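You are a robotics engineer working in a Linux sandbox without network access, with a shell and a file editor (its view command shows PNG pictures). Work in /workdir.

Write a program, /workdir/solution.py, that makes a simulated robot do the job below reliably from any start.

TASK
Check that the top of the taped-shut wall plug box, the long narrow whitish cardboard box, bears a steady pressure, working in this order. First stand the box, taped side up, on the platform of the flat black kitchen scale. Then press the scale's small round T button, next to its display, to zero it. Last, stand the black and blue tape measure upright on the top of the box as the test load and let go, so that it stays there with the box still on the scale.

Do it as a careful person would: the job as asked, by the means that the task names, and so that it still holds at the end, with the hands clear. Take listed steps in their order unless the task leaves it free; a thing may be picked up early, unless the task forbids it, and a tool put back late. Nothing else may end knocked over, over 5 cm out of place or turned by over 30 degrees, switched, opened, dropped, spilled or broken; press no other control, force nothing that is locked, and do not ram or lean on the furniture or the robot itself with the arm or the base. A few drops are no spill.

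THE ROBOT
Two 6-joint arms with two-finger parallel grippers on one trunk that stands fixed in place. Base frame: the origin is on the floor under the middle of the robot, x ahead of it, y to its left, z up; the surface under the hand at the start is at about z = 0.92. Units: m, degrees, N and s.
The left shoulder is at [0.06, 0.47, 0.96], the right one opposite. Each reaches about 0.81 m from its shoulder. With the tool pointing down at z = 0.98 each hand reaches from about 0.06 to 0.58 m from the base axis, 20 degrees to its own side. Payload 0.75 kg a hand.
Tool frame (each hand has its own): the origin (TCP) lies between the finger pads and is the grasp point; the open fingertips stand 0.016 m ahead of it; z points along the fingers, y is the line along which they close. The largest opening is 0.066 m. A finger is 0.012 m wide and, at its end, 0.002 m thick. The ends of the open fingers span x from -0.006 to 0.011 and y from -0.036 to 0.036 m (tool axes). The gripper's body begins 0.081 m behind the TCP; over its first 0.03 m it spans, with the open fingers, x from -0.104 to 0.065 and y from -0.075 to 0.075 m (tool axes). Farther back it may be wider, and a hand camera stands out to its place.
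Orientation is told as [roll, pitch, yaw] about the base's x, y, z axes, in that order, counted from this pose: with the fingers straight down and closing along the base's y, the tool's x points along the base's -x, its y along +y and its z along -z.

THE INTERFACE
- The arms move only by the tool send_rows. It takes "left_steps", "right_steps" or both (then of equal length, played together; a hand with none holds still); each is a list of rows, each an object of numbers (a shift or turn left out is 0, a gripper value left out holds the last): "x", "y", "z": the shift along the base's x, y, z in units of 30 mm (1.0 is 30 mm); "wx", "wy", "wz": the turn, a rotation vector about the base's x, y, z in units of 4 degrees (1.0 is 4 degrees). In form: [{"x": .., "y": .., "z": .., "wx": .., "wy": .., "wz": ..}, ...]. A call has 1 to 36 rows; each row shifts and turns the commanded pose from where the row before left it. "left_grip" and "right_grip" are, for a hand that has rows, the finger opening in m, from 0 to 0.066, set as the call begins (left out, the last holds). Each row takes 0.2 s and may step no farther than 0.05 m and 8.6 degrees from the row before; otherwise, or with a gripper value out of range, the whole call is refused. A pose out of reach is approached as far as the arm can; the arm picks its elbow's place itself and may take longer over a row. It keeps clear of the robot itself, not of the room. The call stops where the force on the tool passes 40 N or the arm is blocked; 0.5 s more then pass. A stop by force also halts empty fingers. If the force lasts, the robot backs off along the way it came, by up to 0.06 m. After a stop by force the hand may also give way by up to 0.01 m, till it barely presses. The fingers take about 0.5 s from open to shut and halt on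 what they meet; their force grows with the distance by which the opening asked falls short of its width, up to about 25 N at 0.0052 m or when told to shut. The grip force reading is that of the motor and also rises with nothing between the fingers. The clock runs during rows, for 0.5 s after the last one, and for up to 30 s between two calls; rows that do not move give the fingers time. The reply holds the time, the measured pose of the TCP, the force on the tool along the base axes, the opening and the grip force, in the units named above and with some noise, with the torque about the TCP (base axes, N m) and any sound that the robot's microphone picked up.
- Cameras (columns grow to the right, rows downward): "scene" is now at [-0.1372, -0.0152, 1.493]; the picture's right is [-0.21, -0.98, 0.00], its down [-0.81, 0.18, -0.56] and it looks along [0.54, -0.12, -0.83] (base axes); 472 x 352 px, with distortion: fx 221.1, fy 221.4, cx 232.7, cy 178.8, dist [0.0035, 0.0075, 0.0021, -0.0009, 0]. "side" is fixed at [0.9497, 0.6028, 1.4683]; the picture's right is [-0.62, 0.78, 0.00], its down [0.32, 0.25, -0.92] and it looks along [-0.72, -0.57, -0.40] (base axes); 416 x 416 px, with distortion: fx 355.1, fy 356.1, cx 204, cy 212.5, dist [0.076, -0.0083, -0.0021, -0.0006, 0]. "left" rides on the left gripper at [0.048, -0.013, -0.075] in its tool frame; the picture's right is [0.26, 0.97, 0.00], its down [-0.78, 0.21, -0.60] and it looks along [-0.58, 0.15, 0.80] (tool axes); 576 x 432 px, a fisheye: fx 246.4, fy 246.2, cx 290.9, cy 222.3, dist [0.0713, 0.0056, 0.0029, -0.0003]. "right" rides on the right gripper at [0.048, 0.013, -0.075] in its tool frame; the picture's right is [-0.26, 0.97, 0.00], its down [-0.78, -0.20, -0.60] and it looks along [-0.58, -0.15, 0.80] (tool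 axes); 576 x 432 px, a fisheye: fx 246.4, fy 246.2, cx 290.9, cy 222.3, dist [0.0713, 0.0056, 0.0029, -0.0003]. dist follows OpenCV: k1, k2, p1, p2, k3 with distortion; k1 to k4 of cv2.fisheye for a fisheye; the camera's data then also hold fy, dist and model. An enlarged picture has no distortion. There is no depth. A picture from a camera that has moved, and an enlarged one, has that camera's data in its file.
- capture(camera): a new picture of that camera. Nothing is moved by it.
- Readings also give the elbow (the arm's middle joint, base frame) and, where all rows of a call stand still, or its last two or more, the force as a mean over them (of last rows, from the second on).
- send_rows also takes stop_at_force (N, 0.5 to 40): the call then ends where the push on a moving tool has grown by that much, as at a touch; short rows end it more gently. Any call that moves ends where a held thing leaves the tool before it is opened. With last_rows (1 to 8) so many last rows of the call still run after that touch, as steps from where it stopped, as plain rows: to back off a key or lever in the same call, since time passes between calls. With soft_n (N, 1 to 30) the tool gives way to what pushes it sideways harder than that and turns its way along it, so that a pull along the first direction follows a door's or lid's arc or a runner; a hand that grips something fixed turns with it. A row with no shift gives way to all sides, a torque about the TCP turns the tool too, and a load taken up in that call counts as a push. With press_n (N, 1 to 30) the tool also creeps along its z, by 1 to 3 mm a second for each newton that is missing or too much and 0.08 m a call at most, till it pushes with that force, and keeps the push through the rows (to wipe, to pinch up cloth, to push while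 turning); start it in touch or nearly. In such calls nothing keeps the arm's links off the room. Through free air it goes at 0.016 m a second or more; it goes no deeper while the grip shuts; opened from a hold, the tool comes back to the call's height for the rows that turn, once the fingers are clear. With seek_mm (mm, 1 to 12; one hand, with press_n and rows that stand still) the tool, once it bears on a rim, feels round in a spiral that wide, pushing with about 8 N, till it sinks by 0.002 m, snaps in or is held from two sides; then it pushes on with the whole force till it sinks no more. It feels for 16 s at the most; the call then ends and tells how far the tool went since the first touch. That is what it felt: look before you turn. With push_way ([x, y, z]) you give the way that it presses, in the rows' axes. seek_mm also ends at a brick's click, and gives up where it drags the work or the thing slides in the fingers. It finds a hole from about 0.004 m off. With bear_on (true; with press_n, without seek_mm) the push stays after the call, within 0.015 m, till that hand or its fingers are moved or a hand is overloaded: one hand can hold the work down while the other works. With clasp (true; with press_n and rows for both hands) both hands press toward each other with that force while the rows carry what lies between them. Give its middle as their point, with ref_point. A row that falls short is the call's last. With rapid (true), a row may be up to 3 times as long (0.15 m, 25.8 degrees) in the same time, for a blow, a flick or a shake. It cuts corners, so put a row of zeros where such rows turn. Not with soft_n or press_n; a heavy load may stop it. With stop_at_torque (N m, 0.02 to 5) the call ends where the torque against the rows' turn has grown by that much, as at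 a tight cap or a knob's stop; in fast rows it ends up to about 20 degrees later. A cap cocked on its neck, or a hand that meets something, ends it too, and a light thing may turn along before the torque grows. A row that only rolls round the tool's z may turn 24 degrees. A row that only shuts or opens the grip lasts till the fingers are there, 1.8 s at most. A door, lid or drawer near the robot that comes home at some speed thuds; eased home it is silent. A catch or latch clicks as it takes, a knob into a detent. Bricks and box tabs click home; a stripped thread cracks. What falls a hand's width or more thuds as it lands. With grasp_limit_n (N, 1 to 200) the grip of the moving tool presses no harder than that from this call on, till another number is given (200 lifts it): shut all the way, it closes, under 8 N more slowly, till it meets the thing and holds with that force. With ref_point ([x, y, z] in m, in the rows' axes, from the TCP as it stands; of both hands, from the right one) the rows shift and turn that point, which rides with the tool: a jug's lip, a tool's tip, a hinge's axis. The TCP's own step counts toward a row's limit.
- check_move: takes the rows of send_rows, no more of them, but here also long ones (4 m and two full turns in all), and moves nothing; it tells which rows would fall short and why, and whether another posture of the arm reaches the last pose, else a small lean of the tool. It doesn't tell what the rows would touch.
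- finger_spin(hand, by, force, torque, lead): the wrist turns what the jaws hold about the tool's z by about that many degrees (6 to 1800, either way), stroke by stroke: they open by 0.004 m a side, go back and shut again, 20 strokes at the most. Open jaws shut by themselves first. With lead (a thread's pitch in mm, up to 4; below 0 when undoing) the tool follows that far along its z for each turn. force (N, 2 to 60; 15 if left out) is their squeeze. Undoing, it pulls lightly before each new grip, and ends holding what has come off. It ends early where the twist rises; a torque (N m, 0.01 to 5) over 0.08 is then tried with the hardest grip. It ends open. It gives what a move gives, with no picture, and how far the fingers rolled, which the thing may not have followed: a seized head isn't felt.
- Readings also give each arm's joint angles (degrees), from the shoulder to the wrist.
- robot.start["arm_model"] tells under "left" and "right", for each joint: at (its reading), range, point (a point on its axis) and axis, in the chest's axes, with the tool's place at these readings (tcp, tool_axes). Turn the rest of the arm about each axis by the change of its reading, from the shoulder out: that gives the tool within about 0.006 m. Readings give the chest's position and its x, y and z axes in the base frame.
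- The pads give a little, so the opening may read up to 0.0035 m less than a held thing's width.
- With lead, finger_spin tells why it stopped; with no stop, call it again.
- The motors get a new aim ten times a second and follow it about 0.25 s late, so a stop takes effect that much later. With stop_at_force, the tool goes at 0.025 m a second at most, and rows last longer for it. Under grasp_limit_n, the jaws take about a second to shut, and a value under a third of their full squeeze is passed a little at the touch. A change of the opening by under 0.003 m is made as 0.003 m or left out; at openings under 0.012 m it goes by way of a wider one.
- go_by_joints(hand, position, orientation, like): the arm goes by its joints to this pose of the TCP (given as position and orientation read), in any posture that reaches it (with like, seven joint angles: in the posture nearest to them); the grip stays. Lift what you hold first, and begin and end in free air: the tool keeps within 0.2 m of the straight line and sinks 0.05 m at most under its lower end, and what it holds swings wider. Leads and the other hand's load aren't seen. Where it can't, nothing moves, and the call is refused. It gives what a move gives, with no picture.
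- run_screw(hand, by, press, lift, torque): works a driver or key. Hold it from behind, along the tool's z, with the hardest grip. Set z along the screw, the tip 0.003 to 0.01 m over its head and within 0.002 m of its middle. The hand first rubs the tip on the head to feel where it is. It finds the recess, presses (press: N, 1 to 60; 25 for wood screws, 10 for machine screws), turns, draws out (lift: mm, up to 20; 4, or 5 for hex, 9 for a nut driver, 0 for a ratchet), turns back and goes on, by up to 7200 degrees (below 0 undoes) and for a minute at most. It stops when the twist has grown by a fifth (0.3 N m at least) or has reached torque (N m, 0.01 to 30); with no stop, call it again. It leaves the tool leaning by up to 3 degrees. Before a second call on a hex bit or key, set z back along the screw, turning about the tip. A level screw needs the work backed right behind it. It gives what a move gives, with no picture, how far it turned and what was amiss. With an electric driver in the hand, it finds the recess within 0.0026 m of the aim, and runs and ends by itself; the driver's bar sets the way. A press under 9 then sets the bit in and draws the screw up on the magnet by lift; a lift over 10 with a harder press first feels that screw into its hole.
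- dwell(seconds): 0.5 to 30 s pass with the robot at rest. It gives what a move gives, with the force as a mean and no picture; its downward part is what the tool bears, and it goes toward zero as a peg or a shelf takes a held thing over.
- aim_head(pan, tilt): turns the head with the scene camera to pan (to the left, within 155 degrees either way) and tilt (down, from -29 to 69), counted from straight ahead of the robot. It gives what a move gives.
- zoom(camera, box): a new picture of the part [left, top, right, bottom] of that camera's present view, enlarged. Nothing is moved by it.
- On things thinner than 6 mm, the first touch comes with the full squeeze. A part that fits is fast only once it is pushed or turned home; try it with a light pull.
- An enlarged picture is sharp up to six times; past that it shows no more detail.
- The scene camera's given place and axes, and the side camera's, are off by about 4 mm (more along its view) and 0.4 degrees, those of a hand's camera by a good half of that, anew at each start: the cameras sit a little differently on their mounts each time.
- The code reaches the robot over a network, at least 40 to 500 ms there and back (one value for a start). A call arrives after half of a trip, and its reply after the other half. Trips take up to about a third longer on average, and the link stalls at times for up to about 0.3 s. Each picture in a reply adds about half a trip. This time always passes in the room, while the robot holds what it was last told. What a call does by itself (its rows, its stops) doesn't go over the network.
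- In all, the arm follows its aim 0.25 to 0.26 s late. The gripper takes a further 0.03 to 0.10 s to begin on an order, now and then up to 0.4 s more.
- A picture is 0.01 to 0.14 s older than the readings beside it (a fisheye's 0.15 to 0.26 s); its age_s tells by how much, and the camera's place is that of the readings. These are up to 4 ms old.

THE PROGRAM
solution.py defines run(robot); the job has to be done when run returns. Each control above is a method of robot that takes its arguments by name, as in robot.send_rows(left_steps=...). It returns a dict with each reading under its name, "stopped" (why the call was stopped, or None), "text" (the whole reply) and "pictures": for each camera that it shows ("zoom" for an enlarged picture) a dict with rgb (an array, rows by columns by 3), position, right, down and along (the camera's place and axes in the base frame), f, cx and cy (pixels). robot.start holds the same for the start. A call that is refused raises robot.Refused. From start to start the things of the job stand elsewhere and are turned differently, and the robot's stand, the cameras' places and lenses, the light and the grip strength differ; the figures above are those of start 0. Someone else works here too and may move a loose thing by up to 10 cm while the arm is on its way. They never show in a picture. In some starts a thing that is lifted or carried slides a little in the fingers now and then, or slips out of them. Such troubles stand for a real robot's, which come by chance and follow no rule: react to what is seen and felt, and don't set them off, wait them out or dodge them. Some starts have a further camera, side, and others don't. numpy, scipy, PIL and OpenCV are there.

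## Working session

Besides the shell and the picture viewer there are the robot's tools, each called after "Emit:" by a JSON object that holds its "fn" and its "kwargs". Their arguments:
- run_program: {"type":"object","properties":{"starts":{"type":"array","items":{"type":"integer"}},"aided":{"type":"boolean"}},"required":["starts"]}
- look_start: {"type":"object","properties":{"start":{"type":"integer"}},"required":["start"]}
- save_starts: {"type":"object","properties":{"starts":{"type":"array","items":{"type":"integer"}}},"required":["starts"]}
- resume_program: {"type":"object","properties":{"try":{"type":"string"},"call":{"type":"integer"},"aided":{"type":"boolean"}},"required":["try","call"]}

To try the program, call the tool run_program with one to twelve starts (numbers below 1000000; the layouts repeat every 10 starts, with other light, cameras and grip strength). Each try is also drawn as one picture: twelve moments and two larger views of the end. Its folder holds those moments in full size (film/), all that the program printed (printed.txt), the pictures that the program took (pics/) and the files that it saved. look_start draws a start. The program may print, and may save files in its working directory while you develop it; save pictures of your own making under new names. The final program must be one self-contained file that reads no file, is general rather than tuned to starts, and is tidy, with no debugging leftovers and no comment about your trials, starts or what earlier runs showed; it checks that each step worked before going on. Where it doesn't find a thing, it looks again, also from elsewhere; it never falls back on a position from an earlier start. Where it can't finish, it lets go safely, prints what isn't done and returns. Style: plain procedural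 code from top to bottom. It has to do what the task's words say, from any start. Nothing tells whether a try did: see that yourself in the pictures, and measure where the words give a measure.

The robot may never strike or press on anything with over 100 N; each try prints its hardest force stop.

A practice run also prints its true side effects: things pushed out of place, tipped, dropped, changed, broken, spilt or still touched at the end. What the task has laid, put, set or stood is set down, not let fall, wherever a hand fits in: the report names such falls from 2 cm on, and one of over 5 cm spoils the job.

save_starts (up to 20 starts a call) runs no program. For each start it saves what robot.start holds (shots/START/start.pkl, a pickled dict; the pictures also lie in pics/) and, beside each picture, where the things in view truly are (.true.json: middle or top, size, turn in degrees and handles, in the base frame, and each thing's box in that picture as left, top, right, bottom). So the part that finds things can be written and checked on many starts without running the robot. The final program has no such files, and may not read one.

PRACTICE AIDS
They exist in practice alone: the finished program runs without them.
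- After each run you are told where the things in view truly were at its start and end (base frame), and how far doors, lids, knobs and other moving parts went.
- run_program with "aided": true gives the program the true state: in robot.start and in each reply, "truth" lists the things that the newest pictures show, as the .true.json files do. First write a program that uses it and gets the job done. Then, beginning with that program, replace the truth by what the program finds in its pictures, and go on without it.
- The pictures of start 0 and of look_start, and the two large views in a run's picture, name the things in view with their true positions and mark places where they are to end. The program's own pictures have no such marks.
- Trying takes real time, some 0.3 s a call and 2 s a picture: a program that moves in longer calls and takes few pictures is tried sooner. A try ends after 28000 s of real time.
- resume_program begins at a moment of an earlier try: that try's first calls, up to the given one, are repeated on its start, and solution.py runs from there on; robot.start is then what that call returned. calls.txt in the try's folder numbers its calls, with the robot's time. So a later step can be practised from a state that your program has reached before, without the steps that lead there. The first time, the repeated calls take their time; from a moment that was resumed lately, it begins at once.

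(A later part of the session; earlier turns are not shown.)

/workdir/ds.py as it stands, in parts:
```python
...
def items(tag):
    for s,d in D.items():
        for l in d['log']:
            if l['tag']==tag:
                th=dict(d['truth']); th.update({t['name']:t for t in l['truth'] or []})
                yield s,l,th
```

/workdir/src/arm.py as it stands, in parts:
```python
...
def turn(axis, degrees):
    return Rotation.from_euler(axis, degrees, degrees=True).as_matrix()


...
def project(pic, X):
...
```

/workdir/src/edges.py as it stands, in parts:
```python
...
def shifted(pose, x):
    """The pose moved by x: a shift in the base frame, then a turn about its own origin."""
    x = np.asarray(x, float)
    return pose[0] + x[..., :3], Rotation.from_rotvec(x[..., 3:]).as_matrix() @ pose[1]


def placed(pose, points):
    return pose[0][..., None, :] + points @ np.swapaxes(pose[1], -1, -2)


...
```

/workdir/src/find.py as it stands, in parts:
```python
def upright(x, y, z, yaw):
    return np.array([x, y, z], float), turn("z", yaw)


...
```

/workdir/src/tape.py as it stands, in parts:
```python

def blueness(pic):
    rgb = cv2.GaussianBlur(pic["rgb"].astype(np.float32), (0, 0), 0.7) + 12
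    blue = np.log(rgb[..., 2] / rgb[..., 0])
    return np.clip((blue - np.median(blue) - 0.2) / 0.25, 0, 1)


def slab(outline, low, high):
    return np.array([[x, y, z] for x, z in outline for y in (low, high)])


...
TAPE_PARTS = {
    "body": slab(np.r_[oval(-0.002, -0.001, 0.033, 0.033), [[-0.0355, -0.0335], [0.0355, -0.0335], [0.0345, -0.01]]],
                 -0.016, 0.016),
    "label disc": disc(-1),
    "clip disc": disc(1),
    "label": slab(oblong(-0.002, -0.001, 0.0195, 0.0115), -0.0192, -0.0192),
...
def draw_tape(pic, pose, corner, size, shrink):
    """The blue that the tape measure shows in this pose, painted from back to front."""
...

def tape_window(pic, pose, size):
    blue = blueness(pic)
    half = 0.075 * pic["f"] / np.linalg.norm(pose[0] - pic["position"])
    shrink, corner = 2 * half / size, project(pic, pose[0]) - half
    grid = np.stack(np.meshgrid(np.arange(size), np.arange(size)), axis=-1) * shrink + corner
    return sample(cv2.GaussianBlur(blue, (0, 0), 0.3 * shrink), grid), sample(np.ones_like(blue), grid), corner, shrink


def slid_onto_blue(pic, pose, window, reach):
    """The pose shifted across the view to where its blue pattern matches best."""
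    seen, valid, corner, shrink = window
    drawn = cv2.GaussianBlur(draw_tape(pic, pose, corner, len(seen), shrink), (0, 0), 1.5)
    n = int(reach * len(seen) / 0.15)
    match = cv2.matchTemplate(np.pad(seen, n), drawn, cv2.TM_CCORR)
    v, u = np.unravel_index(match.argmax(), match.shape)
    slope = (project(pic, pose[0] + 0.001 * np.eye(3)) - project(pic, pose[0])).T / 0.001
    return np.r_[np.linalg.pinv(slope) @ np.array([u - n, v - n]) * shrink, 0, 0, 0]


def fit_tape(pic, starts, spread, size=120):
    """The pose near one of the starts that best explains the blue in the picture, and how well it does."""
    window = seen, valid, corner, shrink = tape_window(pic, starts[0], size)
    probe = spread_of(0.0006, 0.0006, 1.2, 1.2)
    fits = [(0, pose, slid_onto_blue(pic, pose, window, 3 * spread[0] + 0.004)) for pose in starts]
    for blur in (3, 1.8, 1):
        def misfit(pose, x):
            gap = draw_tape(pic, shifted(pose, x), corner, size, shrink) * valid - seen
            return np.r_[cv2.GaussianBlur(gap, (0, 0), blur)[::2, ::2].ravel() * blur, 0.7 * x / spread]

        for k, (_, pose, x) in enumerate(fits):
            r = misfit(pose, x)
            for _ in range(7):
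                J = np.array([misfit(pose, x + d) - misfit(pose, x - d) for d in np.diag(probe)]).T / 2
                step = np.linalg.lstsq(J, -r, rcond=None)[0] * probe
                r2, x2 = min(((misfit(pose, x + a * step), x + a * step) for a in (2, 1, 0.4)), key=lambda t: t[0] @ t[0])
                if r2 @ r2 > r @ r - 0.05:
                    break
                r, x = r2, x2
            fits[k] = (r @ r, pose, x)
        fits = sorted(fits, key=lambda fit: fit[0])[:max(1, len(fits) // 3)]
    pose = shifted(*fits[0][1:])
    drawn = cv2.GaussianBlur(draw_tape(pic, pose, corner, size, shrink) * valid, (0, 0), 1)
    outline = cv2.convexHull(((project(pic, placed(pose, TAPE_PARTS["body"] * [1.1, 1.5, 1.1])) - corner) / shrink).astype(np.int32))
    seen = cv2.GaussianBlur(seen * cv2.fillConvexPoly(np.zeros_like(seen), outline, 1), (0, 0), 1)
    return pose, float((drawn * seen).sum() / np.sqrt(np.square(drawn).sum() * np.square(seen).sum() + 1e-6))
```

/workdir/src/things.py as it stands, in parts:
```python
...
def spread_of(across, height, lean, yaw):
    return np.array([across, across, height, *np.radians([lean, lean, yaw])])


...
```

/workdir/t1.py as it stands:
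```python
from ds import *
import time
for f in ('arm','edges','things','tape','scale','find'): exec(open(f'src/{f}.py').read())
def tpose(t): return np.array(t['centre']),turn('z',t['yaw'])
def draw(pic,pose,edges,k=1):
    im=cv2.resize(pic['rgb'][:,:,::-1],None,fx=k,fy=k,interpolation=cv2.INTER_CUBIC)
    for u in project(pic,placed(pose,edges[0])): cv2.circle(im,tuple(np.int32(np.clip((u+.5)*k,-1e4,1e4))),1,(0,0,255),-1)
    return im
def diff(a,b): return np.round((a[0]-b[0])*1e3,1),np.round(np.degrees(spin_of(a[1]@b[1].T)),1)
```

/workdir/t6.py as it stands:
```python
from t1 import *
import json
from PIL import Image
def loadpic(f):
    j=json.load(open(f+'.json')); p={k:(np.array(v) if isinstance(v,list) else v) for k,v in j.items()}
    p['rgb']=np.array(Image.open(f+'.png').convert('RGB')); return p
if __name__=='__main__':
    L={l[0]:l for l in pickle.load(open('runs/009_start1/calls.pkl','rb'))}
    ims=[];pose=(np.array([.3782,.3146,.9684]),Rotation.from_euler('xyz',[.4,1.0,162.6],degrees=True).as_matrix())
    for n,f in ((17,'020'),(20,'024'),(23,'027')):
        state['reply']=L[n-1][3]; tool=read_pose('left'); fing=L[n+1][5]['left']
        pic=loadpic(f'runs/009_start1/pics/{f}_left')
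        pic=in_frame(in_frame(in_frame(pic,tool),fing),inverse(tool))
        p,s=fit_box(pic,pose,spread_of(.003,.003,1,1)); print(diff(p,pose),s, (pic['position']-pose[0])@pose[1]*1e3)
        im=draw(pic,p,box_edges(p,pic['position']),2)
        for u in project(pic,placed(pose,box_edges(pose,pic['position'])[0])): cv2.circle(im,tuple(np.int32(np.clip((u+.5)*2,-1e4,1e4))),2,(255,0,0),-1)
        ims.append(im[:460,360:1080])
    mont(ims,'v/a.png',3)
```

View /workdir/v/a.png

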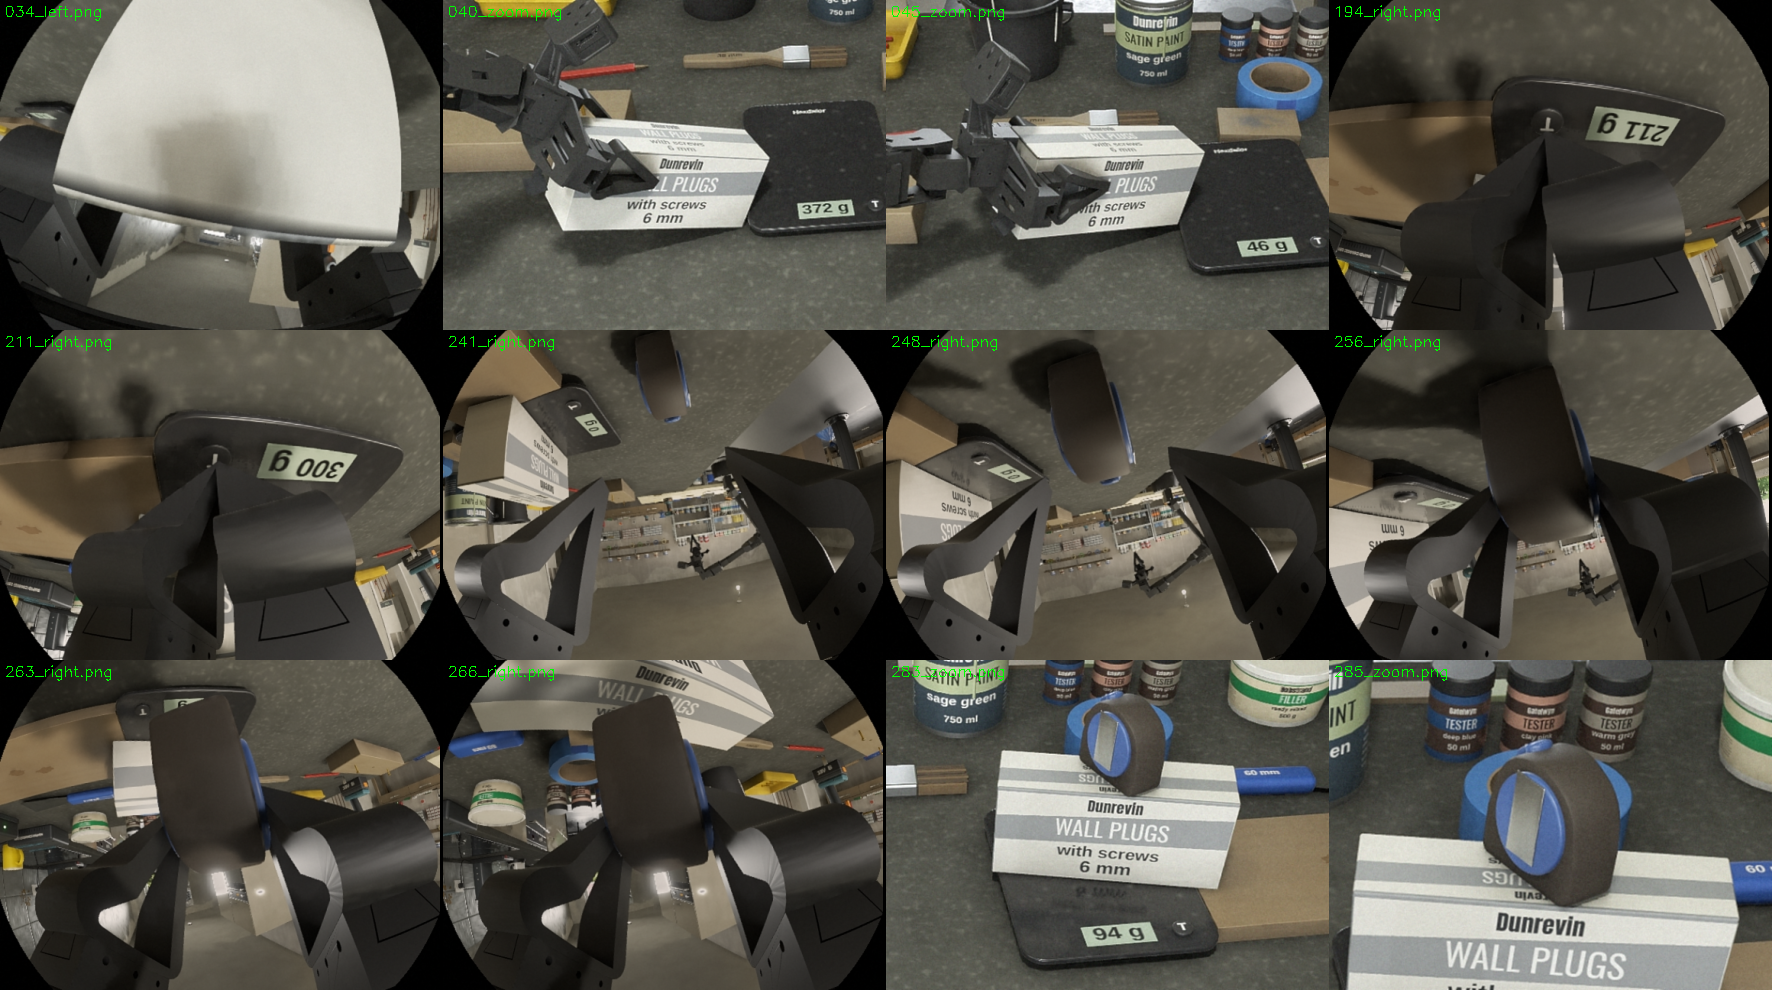

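```bash
cd /workdir && cp src/tape.py /tmp/tape_old.py && python3 - <<'E'
s=open('/workdir/src/tape.py').read()
s=s.replace('''def tape_window(pic, pose, size):''','''def tape_outline(pic, pose, corner, size, shrink):
    uv = (project(pic, placed(pose, TAPE_PARTS["body"] * [1.0, 1.25, 1.0])) - corner) / shrink
    return cv2.fillConvexPoly(np.zeros((size, size), np.float32), cv2.convexHull(np.clip(uv, -1e4, 1e4).round().astype(np.int32)), 1)


def tape_window(pic, pose, size):''')
old=s[s.index('def fit_tape'):]
new='''def fit_tape(pic, starts, spread, size=120):
    """The pose near one of the starts that best explains the blue in the picture, and how well it does."""
    seen, valid, corner, shrink = tape_window(pic, starts[0], size)
    probe = spread_of(0.0006, 0.0006, 1.2, 1.2)
    fits = [(0, pose, slid_onto_blue(pic, pose, (seen, valid, corner, shrink), 3 * spread[0] + 0.004)) for pose in starts]
    for blur in (3, 1.8, 1):
        def misfit(pose, x):
            gap = draw_tape(pic, shifted(pose, x), corner, size, shrink) * valid - own
            return np.r_[cv2.GaussianBlur(gap, (0, 0), blur)[::2, ::2].ravel() * blur, 0.7 * x / spread]

        for k, (_, pose, x) in enumerate(fits):
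            for _ in range(7):
                own = seen * tape_outline(pic, shifted(pose, x), corner, size, shrink)
                r = misfit(pose, x)
                J = np.array([misfit(pose, x + d) - misfit(pose, x - d) for d in np.diag(probe)]).T / 2
                step = np.linalg.lstsq(J, -r, rcond=None)[0] * probe
                r2, x2 = min(((misfit(pose, x + a * step), x + a * step) for a in (2, 1, 0.4)), key=lambda t: t[0] @ t[0])
                if r2 @ r2 > r @ r - 0.05:
                    break
                x = x2
            drawn = cv2.GaussianBlur(draw_tape(pic, shifted(pose, x), corner, size, shrink) * valid, (0, 0), blur)
            own = cv2.GaussianBlur(own, (0, 0), blur)
            fits[k] = (float((drawn * own).sum() / np.sqrt(np.square(drawn).sum() * np.square(own).sum() + 1e-6)), pose, x)
        fits = sorted(fits, key=lambda fit: -fit[0])[:max(1, len(fits) // 3)]
    return shifted(*fits[0][1:]), fits[0][0]
'''
s=s.replace(old,new)
s=s.replace('''    n = int(reach * len(seen) / 0.15)
''','''    body = tape_outline(pic, pose, corner, len(seen), shrink)
    drawn -= 0.5 * body * drawn.sum() / max(body.sum(), 1)
    n = int(reach * len(seen) / 0.15)
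''')
open('/workdir/src/tape.py','w').write(s)
E
cat > t8.py <<'E'
from t6 import *
import sys
if 'old' in sys.argv: exec(open('/tmp/tape_old.py').read())
from multiprocessing import Pool
J=[]
for s,l,th in items('ztape'):
    t=tpose(th['tape measure']); J.append((f'z{s}',l['pic'],t,[(t[0]+[.012,-.008,0],turn('z',y)) for y in range(0,360,20)],spread_of(0.012,0.005,0.6,12)))
for f in ('285','290','294','300'):
    t=upright(.617,-.172,1.061,30); J.append((f,loadpic(f'runs/010_start1/pics/{f}_zoom'),t,[(np.array([.6125,-.1787,1.0615]),turn('z',y)) for y in range(0,360,20)],spread_of(0.012,0.005,0.6,12)))
for f in ('286','287','291','295','296'):
    p=loadpic(f'runs/010_start1/pics/{f}_zoom'); d=p['along']+p['right']*(p['rgb'].shape[1]/2-p['cx'])/p['f']+p['down']*(p['rgb'].shape[0]/2-p['cy'])/p['f']; c=p['position']+d*(.9535-p['position'][2])/d[2]
    J.append(('neg'+f,p,(c,np.eye(3)),[(c,turn('z',y)) for y in range(0,360,20)],spread_of(0.012,0.005,0.6,12)))
for s,l,th in items('htape'):
    t=tpose(th['tape measure']); g=(t[0]+[.006,-.008,.005],t[1]); J.append((f'h{s}',l['pic'],t,[g,(g[0],g[1]@turn('z',180))],spread_of(.014,.012,3,3)))
def job(j):
    t0=time.process_time(); p,m=fit_tape(j[1],j[3],j[4]); a,b=diff(p,j[2]); return f"{j[0]:7}{a} {b} {m:.2f} {time.process_time()-t0:.1f}s"
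with Pool(2) as P: print('\n'.join(P.map(job,J)))
E
OMP_NUM_THREADS=1 python3 t8.py > /tmp/n.txt; OMP_NUM_THREADS=1 python3 t8.py old > /tmp/o.txt; paste <(awk '{printf "%-72s\n",$0}' /tmp/n.txt) <(cut -c8- /tmp/o.txt) | tr -s ' '
```

```text
z1 [ 1.9 -9.6 3.2] [-0.3 0.4 0.2] 0.97 0.7s 	[ 3.5 -10.4 1.6] [-0.3 0.4 -0.2] 0.97 0.6s
z6 [ 1.3 -0.7 -0.6] [-0. 0. -1.6] 0.86 0.7s 	[ 1.9 -0.9 -0. ] [-0.1 -0. -1.6] 0.96 0.6s
z10 [ 5.8 -1.5 -1.9] [ 0.8 0.5 -1.6] 0.91 0.7s 	[ 6.7 -1.6 -1.6] [ 0.3 -0. -0.5] 0.96 0.7s
z12 [ 3.4 -1.1 -4.7] [ 0.4 0.6 -2.5] 0.93 0.7s 	[ 4.5 -0.9 -4.8] [ 0.2 0.1 -0.9] 0.97 0.6s
z13 [ 1.2 -6.3 -3.3] [ 0.4 -0. 1. ] 0.85 0.7s 	[ 0.6 -6.2 -0.6] [ 0.3 -0.3 0.7] 0.96 0.7s
z14 [ 1.7 -9.7 0.7] [-0.2 -0. -0.2] 0.98 0.6s 	[ 5.5 -11.4 -3.7] [-0.1 -0.1 0.4] 0.98 0.6s
z15 [1.1 4.4 1.7] [-0.2 -0. -0.7] 0.99 0.7s 	[ 5. 3.6 -2.9] [-0.2 -0. -0.3] 0.98 0.6s
z17 [19.6 -2.1 -1.8] [ 0.1 -0. 0.3] 0.91 1.1s 	[15.1 0.1 3.1] [ 0.1 -0.2 0.6] 0.97 0.6s
z18 [-3.2 -5.7 -3.4] [-0. -0. -0.3] 0.99 0.6s 	[-4.2 -5.1 -2.4] [ 0.1 0.1 -0.2] 0.99 0.5s
z19 [ 6.5 2.7 -4.8] [ 0.4 -0.2 1.2] 0.87 0.8s 	[ 5.5 3. -2.7] [ 0.4 -0.3 0.9] 0.96 0.6s
285 [ 3.4 -7.2 5.2] [0.2 0.1 0.5] 0.80 0.6s 	[2.1 9.4 4.7] [ 0.2 0. 34.9] 0.71 0.6s
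290 [ 5.1 -8.5 8.2] [0.4 0.7 0.1] 0.88 0.6s 	[ 6.5 -8.9 7.8] [ 0.4 -0. 0.4] 0.84 0.6s
294 [5.9 5.2 4.1] [ 0.4 0.1 22.3] 0.73 0.7s 	[ 0.1 -3.9 6. ] [0.2 0.1 0.2] 0.70 0.6s
300 [ 3.5 -7.9 3.9] [0.3 0.2 0.3] 0.79 0.7s 	[0.2 9.6 6.4] [ 0.4 0. 35.6] 0.72 0.8s
neg286 [ 0.9 -15.7 8.2] [ -0.3 0.2 158.6] 0.62 0.6s 	[ 33.5 -17.1 9.8] [-0.6 0.3 81.8] 0.55 0.7s
neg287 [11.2 47.2 -0.1] [ 0. -0.1 163.3] 0.66 0.8s 	[ 0. 52. 7.2] [ 0.2 -0.1 163.9] 0.65 0.7s
neg291 [ 17.2 -15.7 3.4] [ -0.6 0.6 158.3] 0.60 0.7s 	[ 35.6 -12.1 17.2] [-0.4 -0.2 77.6] 0.59 0.6s
neg295 [91.7 8.8 32.2] [ 0.1 -0.1 7.8] 0.82 0.7s 	[ -4.1 -51.1 18.9] [ -0. 1. 168.1] 0.64 0.7s
neg296 [-9. -9.5 12.6] [ 0.1 0.4 161.1] 0.63 0.6s 	[ 5. -6.1 5.3] [ 0.7 -0.4 -140.6] 0.53 0.6s
h1 [-6.2 -9.1 -1.6] [-2.3 2.8 1.8] 0.80 0.1s 	[-6.5 -7.7 -2.4] [-1.5 3.8 1.3] 0.89 0.1s
h1 [-6.7 -4.4 -1.5] [-2.7 2.3 2.3] 0.84 0.1s 	[-6.3 -5.6 -0.9] [-1.2 3. 1.8] 0.91 0.1s
h1 [-7. -1. -1.6] [-3.2 2.2 2.9] 0.80 0.1s 	[-6.2 -2.7 -0.9] [-1.4 3. 2.6] 0.86 0.1s
h6 [ 7.8 -19.4 -4.9] [-1.6 2. -0.8] 0.80 0.1s 	[ 2.5 -18.4 1.2] [-3.2 0.3 -1.3] 0.91 0.1s
h6 [ 6.1 -16.6 -1.6] [-2.5 3.6 -2.1] 0.86 0.1s 	[39.8 23.8 30.5] [ -1.5 -1.7 179.3] 0.66 0.1s
h6 [ 7.9 -15.4 -1.2] [-2.4 3.1 -2.3] 0.87 0.1s 	[ 3. -13.4 11.6] [-5.2 -1.8 -3.2] 0.70 0.1s
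h10 [-8.4 2. 1.4] [ 1.7 2.1 -0.3] 0.83 0.1s 	[-7.7 2. 1.6] [ 2.2 -0. -0.3] 0.92 0.1s
h10 [-3.4 0.3 -0.5] [2.4 3.7 0.5] 0.85 0.1s 	[ 48.9 -14.7 29.6] [ -2.8 1.1 176.4] 0.68 0.1s
h10 [-3.4 1.3 0.8] [2.5 3.9 0.8] 0.83 0.1s 	[-4.5 1.1 1.8] [ 2.3 1.4 -0.1] 0.90 0.1s
h12 [ 4.1 -4.1 1.4] [-1.7 0.9 1.7] 0.84 0.1s 	[ 3.3 -4.5 3.8] [ 0.1 -1.4 1.8] 0.94 0.1s
h12 [ 0.9 -1.6 3.4] [-2.7 1.7 1.8] 0.90 0.1s 	[ 2. -0.7 3.7] [-1. -0.5 2. ] 0.96 0.1s
h12 [-0.1 -1.5 3.6] [-2.7 0.9 1.2] 0.90 0.2s 	[-0.2 -1.6 3.9] [-1.1 -1.1 1.2] 0.95 0.1s
h13 [ 2.1 -10.1 2.6] [-0.3 0.4 1.2] 0.81 0.1s 	[ 0.3 -9.1 5.3] [-0.4 0.6 0.1] 0.92 0.1s
h13 [ 3.8 -7.3 4.8] [1.9 2.7 1.1] 0.86 0.1s 	[ 4.6 -8.1 5.4] [0.5 0.7 0.9] 0.92 0.1s
h13 [ 5.3 -7.6 4.3] [1.1 2.3 0.7] 0.90 0.1s 	[ 4.4 -6.8 5.3] [-0. 1.2 -0.2] 0.93 0.1s
h14 [-1.9 4.6 5.1] [2.8 0.4 0.9] 0.94 0.1s 	[-2.2 4.5 5.6] [2.7 0.1 0.6] 0.95 0.1s
h14 [-2.4 3.9 6.4] [ 2.7 -0.3 1. ] 0.95 0.1s 	[-0.8 3.7 5.7] [ 2.8 -0.8 0.9] 0.94 0.1s
h14 [-1.5 4.9 6.7] [ 3. -1.2 2.5] 0.94 0.1s 	[-1.8 5. 7.1] [ 3.1 -1.6 2.8] 0.94 0.1s
h15 [ 3.6 -22.5 -2.3] [-3.8 1.3 -2.2] 0.96 0.1s 	[ 3.6 -22.4 -1.9] [-4.2 0.6 -1.9] 0.96 0.1s
h15 [ 9.1 -19.8 -0.9] [-2.9 0.4 -2.6] 0.94 0.1s 	[ 8.5 -19.6 -0.9] [-2.8 0.9 -2.6] 0.94 0.1s
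h15 [ 5.5 -16.8 1.2] [-3.8 0.3 -3. ] 0.97 0.1s 	[ 6.4 -17. 0.8] [-3.6 0.6 -2.9] 0.97 0.1s
h17 [18.5 7.1 27.9] [ 4.9 -0.5 3.8] 0.83 0.1s 	[16.1 2.3 28.1] [-2.4 2.4 -1.6] 0.84 0.1s
h17 [35.9 -3.3 13.1] [ 4.7 -1.7 8.1] 0.76 0.1s 	[17.4 13.5 26.9] [ 2.5 -4. 7.1] 0.85 0.1s
h17 [26.9 4.8 15.6] [ 4.4 -1.4 10.2] 0.89 0.1s 	[16.9 12.9 22.4] [ 1.5 -3.6 9.5] 0.74 0.1s
h18 [-0.6 -2.9 2.7] [1.9 0.2 0.7] 0.97 0.1s 	[-0.8 -3.2 3.4] [ 2.2 -0.1 0.6] 0.98 0.1s
h18 [-0.3 -2.9 2.4] [1.3 0.2 1.3] 0.94 0.1s 	[-1. -3.8 3.1] [1.3 0. 1.3] 0.94 0.1s
h18 [-1.7 -3.8 3.5] [1.7 0.2 1.8] 0.96 0.1s 	[-1.7 -4. 3.6] [1.7 0.3 1.6] 0.96 0.1s
h19 [ -6.5 -23. -4.4] [-2. 4.2 0.8] 0.84 0.1s 	[ -6.5 -22.6 -1.3] [-3.2 2.8 0.6] 0.93 0.1s
h19 [ 0.7 -21.6 -1.7] [-0.6 4.8 0.1] 0.87 0.1s 	[ 1. -21.9 -1.1] [-1.7 3.7 -0.2] 0.92 0.1s
h19 [ 1.1 -20.9 -1.5] [-0.9 4.9 -0.6] 0.90 0.1s 	[ 1.2 -20.5 -0.3] [-2.6 3.3 -0.2] 0.94 0.1s
```

```bash
cd /workdir && cp src/tape.py /tmp/tape_masked.py && cp /tmp/tape_old.py src/tape.py && cat > t9.py <<'E'
from t6 import *
def hue(pic,mask):
    rgb=np.log(cv2.GaussianBlur(pic['rgb'].astype(np.float32),(0,0),0.7)+12)
    br=rgb[...,2]-rgb[...,0]; gr=rgb[...,1]-rgb[...,0]
    br-=np.median(br); gr-=np.median(gr)
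    m=mask&(br>0.4)
    return np.round(np.percentile((gr/br)[m],[5,25,50,75,95]),2) if m.sum()>5 else None, np.round(np.median(br[m]),2), m.sum()
def disk(pic,X,r):
    u=project(pic,np.array(X)); m=np.zeros(pic['rgb'].shape[:2],np.uint8); cv2.circle(m,tuple(np.int32(u)),int(r*pic['f']/np.linalg.norm(X-pic['position'])),1,-1); return m>0
for s,l,th in items('ztape'): print('tape',s,*hue(l['pic'],disk(l['pic'],th['tape measure']['centre'],.045)))
for s,l,th in items('zscale'):
    c=np.array(th['kitchen scale']['centre']); print('roll',s,*hue(l['pic'],disk(l['pic'],c+[.26,-.17,.03],.07)))
for s,l,th in list(items('htape'))[::3]: print('hand',s,*hue(l['pic'],disk(l['pic'],th['tape measure']['centre'],.05)))
for f in ('285','290','294'):
    p=loadpic(f'runs/010_start1/pics/{f}_zoom'); d=disk(p,[.62,-.178,1.065],.025); print(f,*hue(p,d),'| roll',*hue(p,disk(p,[.62,-.178,1.065],.06)&~disk(p,[.62,-.178,1.065],.04)))
E
python3 t9.py 2>/dev/null
```

```text
tape 1 [0.28 0.33 0.34 0.35 0.37] 0.72 4511
tape 6 [0.26 0.3  0.32 0.33 0.35] 0.58 2032
tape 10 [0.29 0.33 0.34 0.36 0.37] 0.66 3528
tape 12 [0.28 0.33 0.34 0.35 0.36] 0.65 3289
tape 13 [0.27 0.3  0.32 0.35 0.38] 0.52 1603
tape 14 [0.27 0.3  0.33 0.35 0.36] 0.58 3049
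tape 15 [0.27 0.3  0.32 0.34 0.35] 0.59 2354
tape 17 [0.27 0.3  0.32 0.34 0.35] 0.67 2991
tape 18 [0.3  0.34 0.36 0.37 0.38] 0.7 6055
tape 19 [0.27 0.29 0.31 0.32 0.34] 0.55 1890
roll 1 [0.31 0.34 0.44 0.46 0.48] 0.8 691
roll 6 [0.3  0.36 0.45 0.47 0.5 ] 0.85 1035
roll 10 [0.32 0.35 0.43 0.47 0.49] 0.8 916
roll 12 [0.31 0.33 0.45 0.47 0.5 ] 0.76 1254
roll 13 [0.3  0.34 0.45 0.47 0.52] 0.76 867
roll 14 [0.3  0.33 0.44 0.46 0.47] 0.76 580
roll 15 [0.26 0.33 0.42 0.44 0.45] 0.74 311
roll 17 [0.27 0.32 0.33 0.34 0.44] 0.83 304
roll 18 [0.33 0.39 0.47 0.48 0.5 ] 0.8 1279
roll 19 [0.32 0.34 0.42 0.47 0.49] 0.82 1375
hand 1 [0.26 0.29 0.31 0.33 0.34] 0.48 314
hand 6 [0.29 0.32 0.34 0.35 0.37] 0.48 433
hand 10 [0.29 0.31 0.33 0.35 0.37] 0.47 426
hand 12 [0.3  0.33 0.35 0.37 0.4 ] 0.5 487
hand 13 [0.29 0.32 0.34 0.35 0.36] 0.48 251
hand 14 [0.29 0.33 0.36 0.37 0.39] 0.48 742
hand 15 [0.28 0.33 0.35 0.37 0.39] 0.48 523
hand 17 [0.26 0.29 0.3  0.32 0.35] 0.47 325
hand 18 [0.3  0.35 0.37 0.39 0.4 ] 0.55 670
hand 19 [0.26 0.29 0.3  0.32 0.33] 0.49 342
285 [0.31 0.34 0.35 0.36 0.37] 0.66 2112 | roll [0.42 0.48 0.49 0.5  0.52] 0.76 3125
290 [0.32 0.34 0.35 0.36 0.38] 0.68 2869 | roll [0.33 0.47 0.5  0.51 0.52] 0.77 3404
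294 [0.31 0.34 0.35 0.36 0.38] 0.66 1751 | roll [0.35 0.46 0.49 0.5  0.52] 0.73 3418
```

```bash
cd /workdir && python3 - <<'E'
s=open('/workdir/src/tape.py').read()
old=s[s.index('def blueness'):s.index('def slab')]
new='''def blueness(pic):
    """How much each pixel has of the tape measure's royal blue; greener blues count as none."""
    rgb = np.log(cv2.GaussianBlur(pic["rgb"].astype(np.float32), (0, 0), 0.7) + 12)
    green, blue = (rgb[..., k] - rgb[..., 0] - np.median(rgb[..., k] - rgb[..., 0]) for k in (1, 2))
    return np.clip((blue - 0.2) / 0.25, 0, 1) * np.clip((0.42 * blue - green + 0.03) / 0.04, 0, 1)


'''
s=s.replace(old,new)
s=s.replace('''    fits = [(0, pose, slid_onto_blue(pic, pose, window, 3 * spread[0] + 0.004)) for pose in starts]
''','''    fits = [(0, pose, slid_onto_blue(pic, pose, window, k * spread[0] + 0.004)) for pose in starts for k in (1, 3)]
''')
open('/workdir/src/tape.py','w').write(s)
E
OMP_NUM_THREADS=1 python3 t8.py > /tmp/n.txt; paste <(awk '{printf "%-72s\n",$0}' /tmp/n.txt) <(cut -c8- /tmp/o.txt | awk '{print $(NF-1)}') | tr -s ' '
```

```text
z1 [ 2.4 -9.7 2.8] [-0.4 0.4 0.3] 0.97 1.2s 	0.97
z6 [ 1.9 -0.9 -0. ] [-0.1 -0. -1.6] 0.96 1.2s 	0.96
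z10 [ 7.1 -1.7 -2.2] [ 0.6 -0. -0.3] 0.96 1.3s 	0.96
z12 [ 4.5 -0.9 -4.8] [ 0.2 0.1 -0.9] 0.97 1.2s 	0.97
z13 [ 0.6 -6.2 -0.6] [ 0.3 -0.3 0.7] 0.96 1.1s 	0.96
z14 [ 5.5 -11.4 -3.7] [-0.1 -0.1 0.4] 0.98 0.9s 	0.98
z15 [ 5. 3.6 -2.9] [-0.2 -0. -0.3] 0.98 1.2s 	0.98
z17 [15.1 0.1 3.1] [ 0.1 -0.2 0.6] 0.97 1.2s 	0.97
z18 [-4.2 -5.1 -2.3] [ 0.1 0.1 -0.2] 0.99 1.1s 	0.99
z19 [ 5.5 3. -2.7] [ 0.4 -0.3 0.9] 0.96 1.3s 	0.96
285 [ 4.8 -7.6 4.7] [ 0.1 0. -0.1] 0.95 1.3s 	0.71
290 [ 5.6 -8.5 8.4] [0.3 0.1 0.6] 0.95 1.3s 	0.84
294 [ 2.7 -4.6 4.6] [ 0.2 0.1 -0.3] 0.95 1.3s 	0.70
300 [ 2.3 -7.6 5. ] [0.2 0.1 0.2] 0.95 1.2s 	0.72
neg286 [ 36.4 -18.8 7.6] [-0.4 0.3 80.6] 0.55 1.0s 	0.55
neg287 [ 8.3 48.5 2.3] [ -0. -0. 164.6] 0.65 1.3s 	0.65
neg291 [ 35.8 -10.6 17.3] [-0.1 -0.1 78.9] 0.58 1.2s 	0.59
neg295 [ 7.1 -55.6 11.9] [ 0.1 0.5 168.1] 0.64 1.3s 	0.64
neg296 [ 10.1 -11. 2.3] [ 0.4 -0.3 -137.7] 0.54 1.0s 	0.53
h1 [-6.5 -7.7 -2.4] [-1.5 3.8 1.3] 0.89 0.1s 	0.89
h1 [-6.3 -5.6 -0.9] [-1.2 3. 1.8] 0.91 0.1s 	0.91
h1 [-6.2 -2.7 -0.9] [-1.4 3. 2.6] 0.86 0.2s 	0.86
h6 [ 2.6 -18.4 1.2] [-3.2 0.3 -1.3] 0.91 0.1s 	0.91
h6 [ 6. -16.5 0.8] [-2.9 2.8 -2.2] 0.91 0.2s 	0.66
h6 [ 4.6 -13.5 11. ] [-5.3 -2.2 -3.4] 0.71 0.2s 	0.70
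h10 [-7.7 2. 1.6] [ 2.2 -0. -0.3] 0.92 0.2s 	0.92
h10 [-5.2 0.1 0.8] [ 2.5 2.4 -0.3] 0.93 0.2s 	0.68
h10 [-3.8 1.2 1.5] [2.8 0.9 0.4] 0.90 0.1s 	0.90
h12 [ 3. -5. 4.1] [-1. -0.8 1.8] 0.93 0.1s 	0.94
h12 [ 1. -1.4 4.1] [-0.8 -0.5 2. ] 0.96 0.2s 	0.96
h12 [-0.3 -1.8 4. ] [-1. -1. 1.3] 0.95 0.2s 	0.95
h13 [ 0.6 -9.3 5.2] [-0.5 -0.1 0. ] 0.92 0.1s 	0.92
h13 [ 3.8 -7.3 5.6] [0.3 0.6 0.9] 0.92 0.1s 	0.92
h13 [ 4.1 -6.6 5.4] [-0. 1.3 -0.4] 0.93 0.1s 	0.93
h14 [-2.4 4.5 5.6] [2.5 0.3 0.6] 0.95 0.1s 	0.95
h14 [-1.3 3.8 5.9] [ 2.8 -0.4 1.1] 0.95 0.1s 	0.94
h14 [-1.9 4.9 7.1] [ 3. -1.5 2.1] 0.94 0.2s 	0.94
h15 [ 3.6 -22.5 -2.5] [-3.8 1.3 -2. ] 0.96 0.1s 	0.96
h15 [ 8.9 -19.7 -0.9] [-2.8 0.5 -2.4] 0.94 0.2s 	0.94
h15 [ 6.4 -17.1 0.8] [-3.7 0.6 -2.9] 0.97 0.2s 	0.97
h17 [15.4 3. 28.6] [-2.7 1.9 -1.7] 0.85 0.1s 	0.84
h17 [ 0.8 -37.6 11.6] [ 1.2 1.3 -1.2] 0.89 0.2s 	0.85
h17 [17.4 12.5 22.6] [ 1.4 -3.9 9.6] 0.75 0.2s 	0.74
h18 [-0.9 -3.3 3.4] [2. 0. 0.7] 0.98 0.2s 	0.98
h18 [-0.7 -3.3 2.5] [0.8 0.3 1.1] 0.94 0.1s 	0.94
h18 [-1.6 -3.7 3.6] [1.9 0.1 1.7] 0.96 0.2s 	0.96
h19 [ -6.6 -22.4 -0.9] [-3.1 3. 0.4] 0.93 0.2s 	0.93
h19 [ 1. -21.9 -1.1] [-1.7 3.7 -0.2] 0.92 0.2s 	0.92
h19 [ 1.2 -20.5 -0.3] [-2.6 3.3 -0.2] 0.94 0.2s 	0.94
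```

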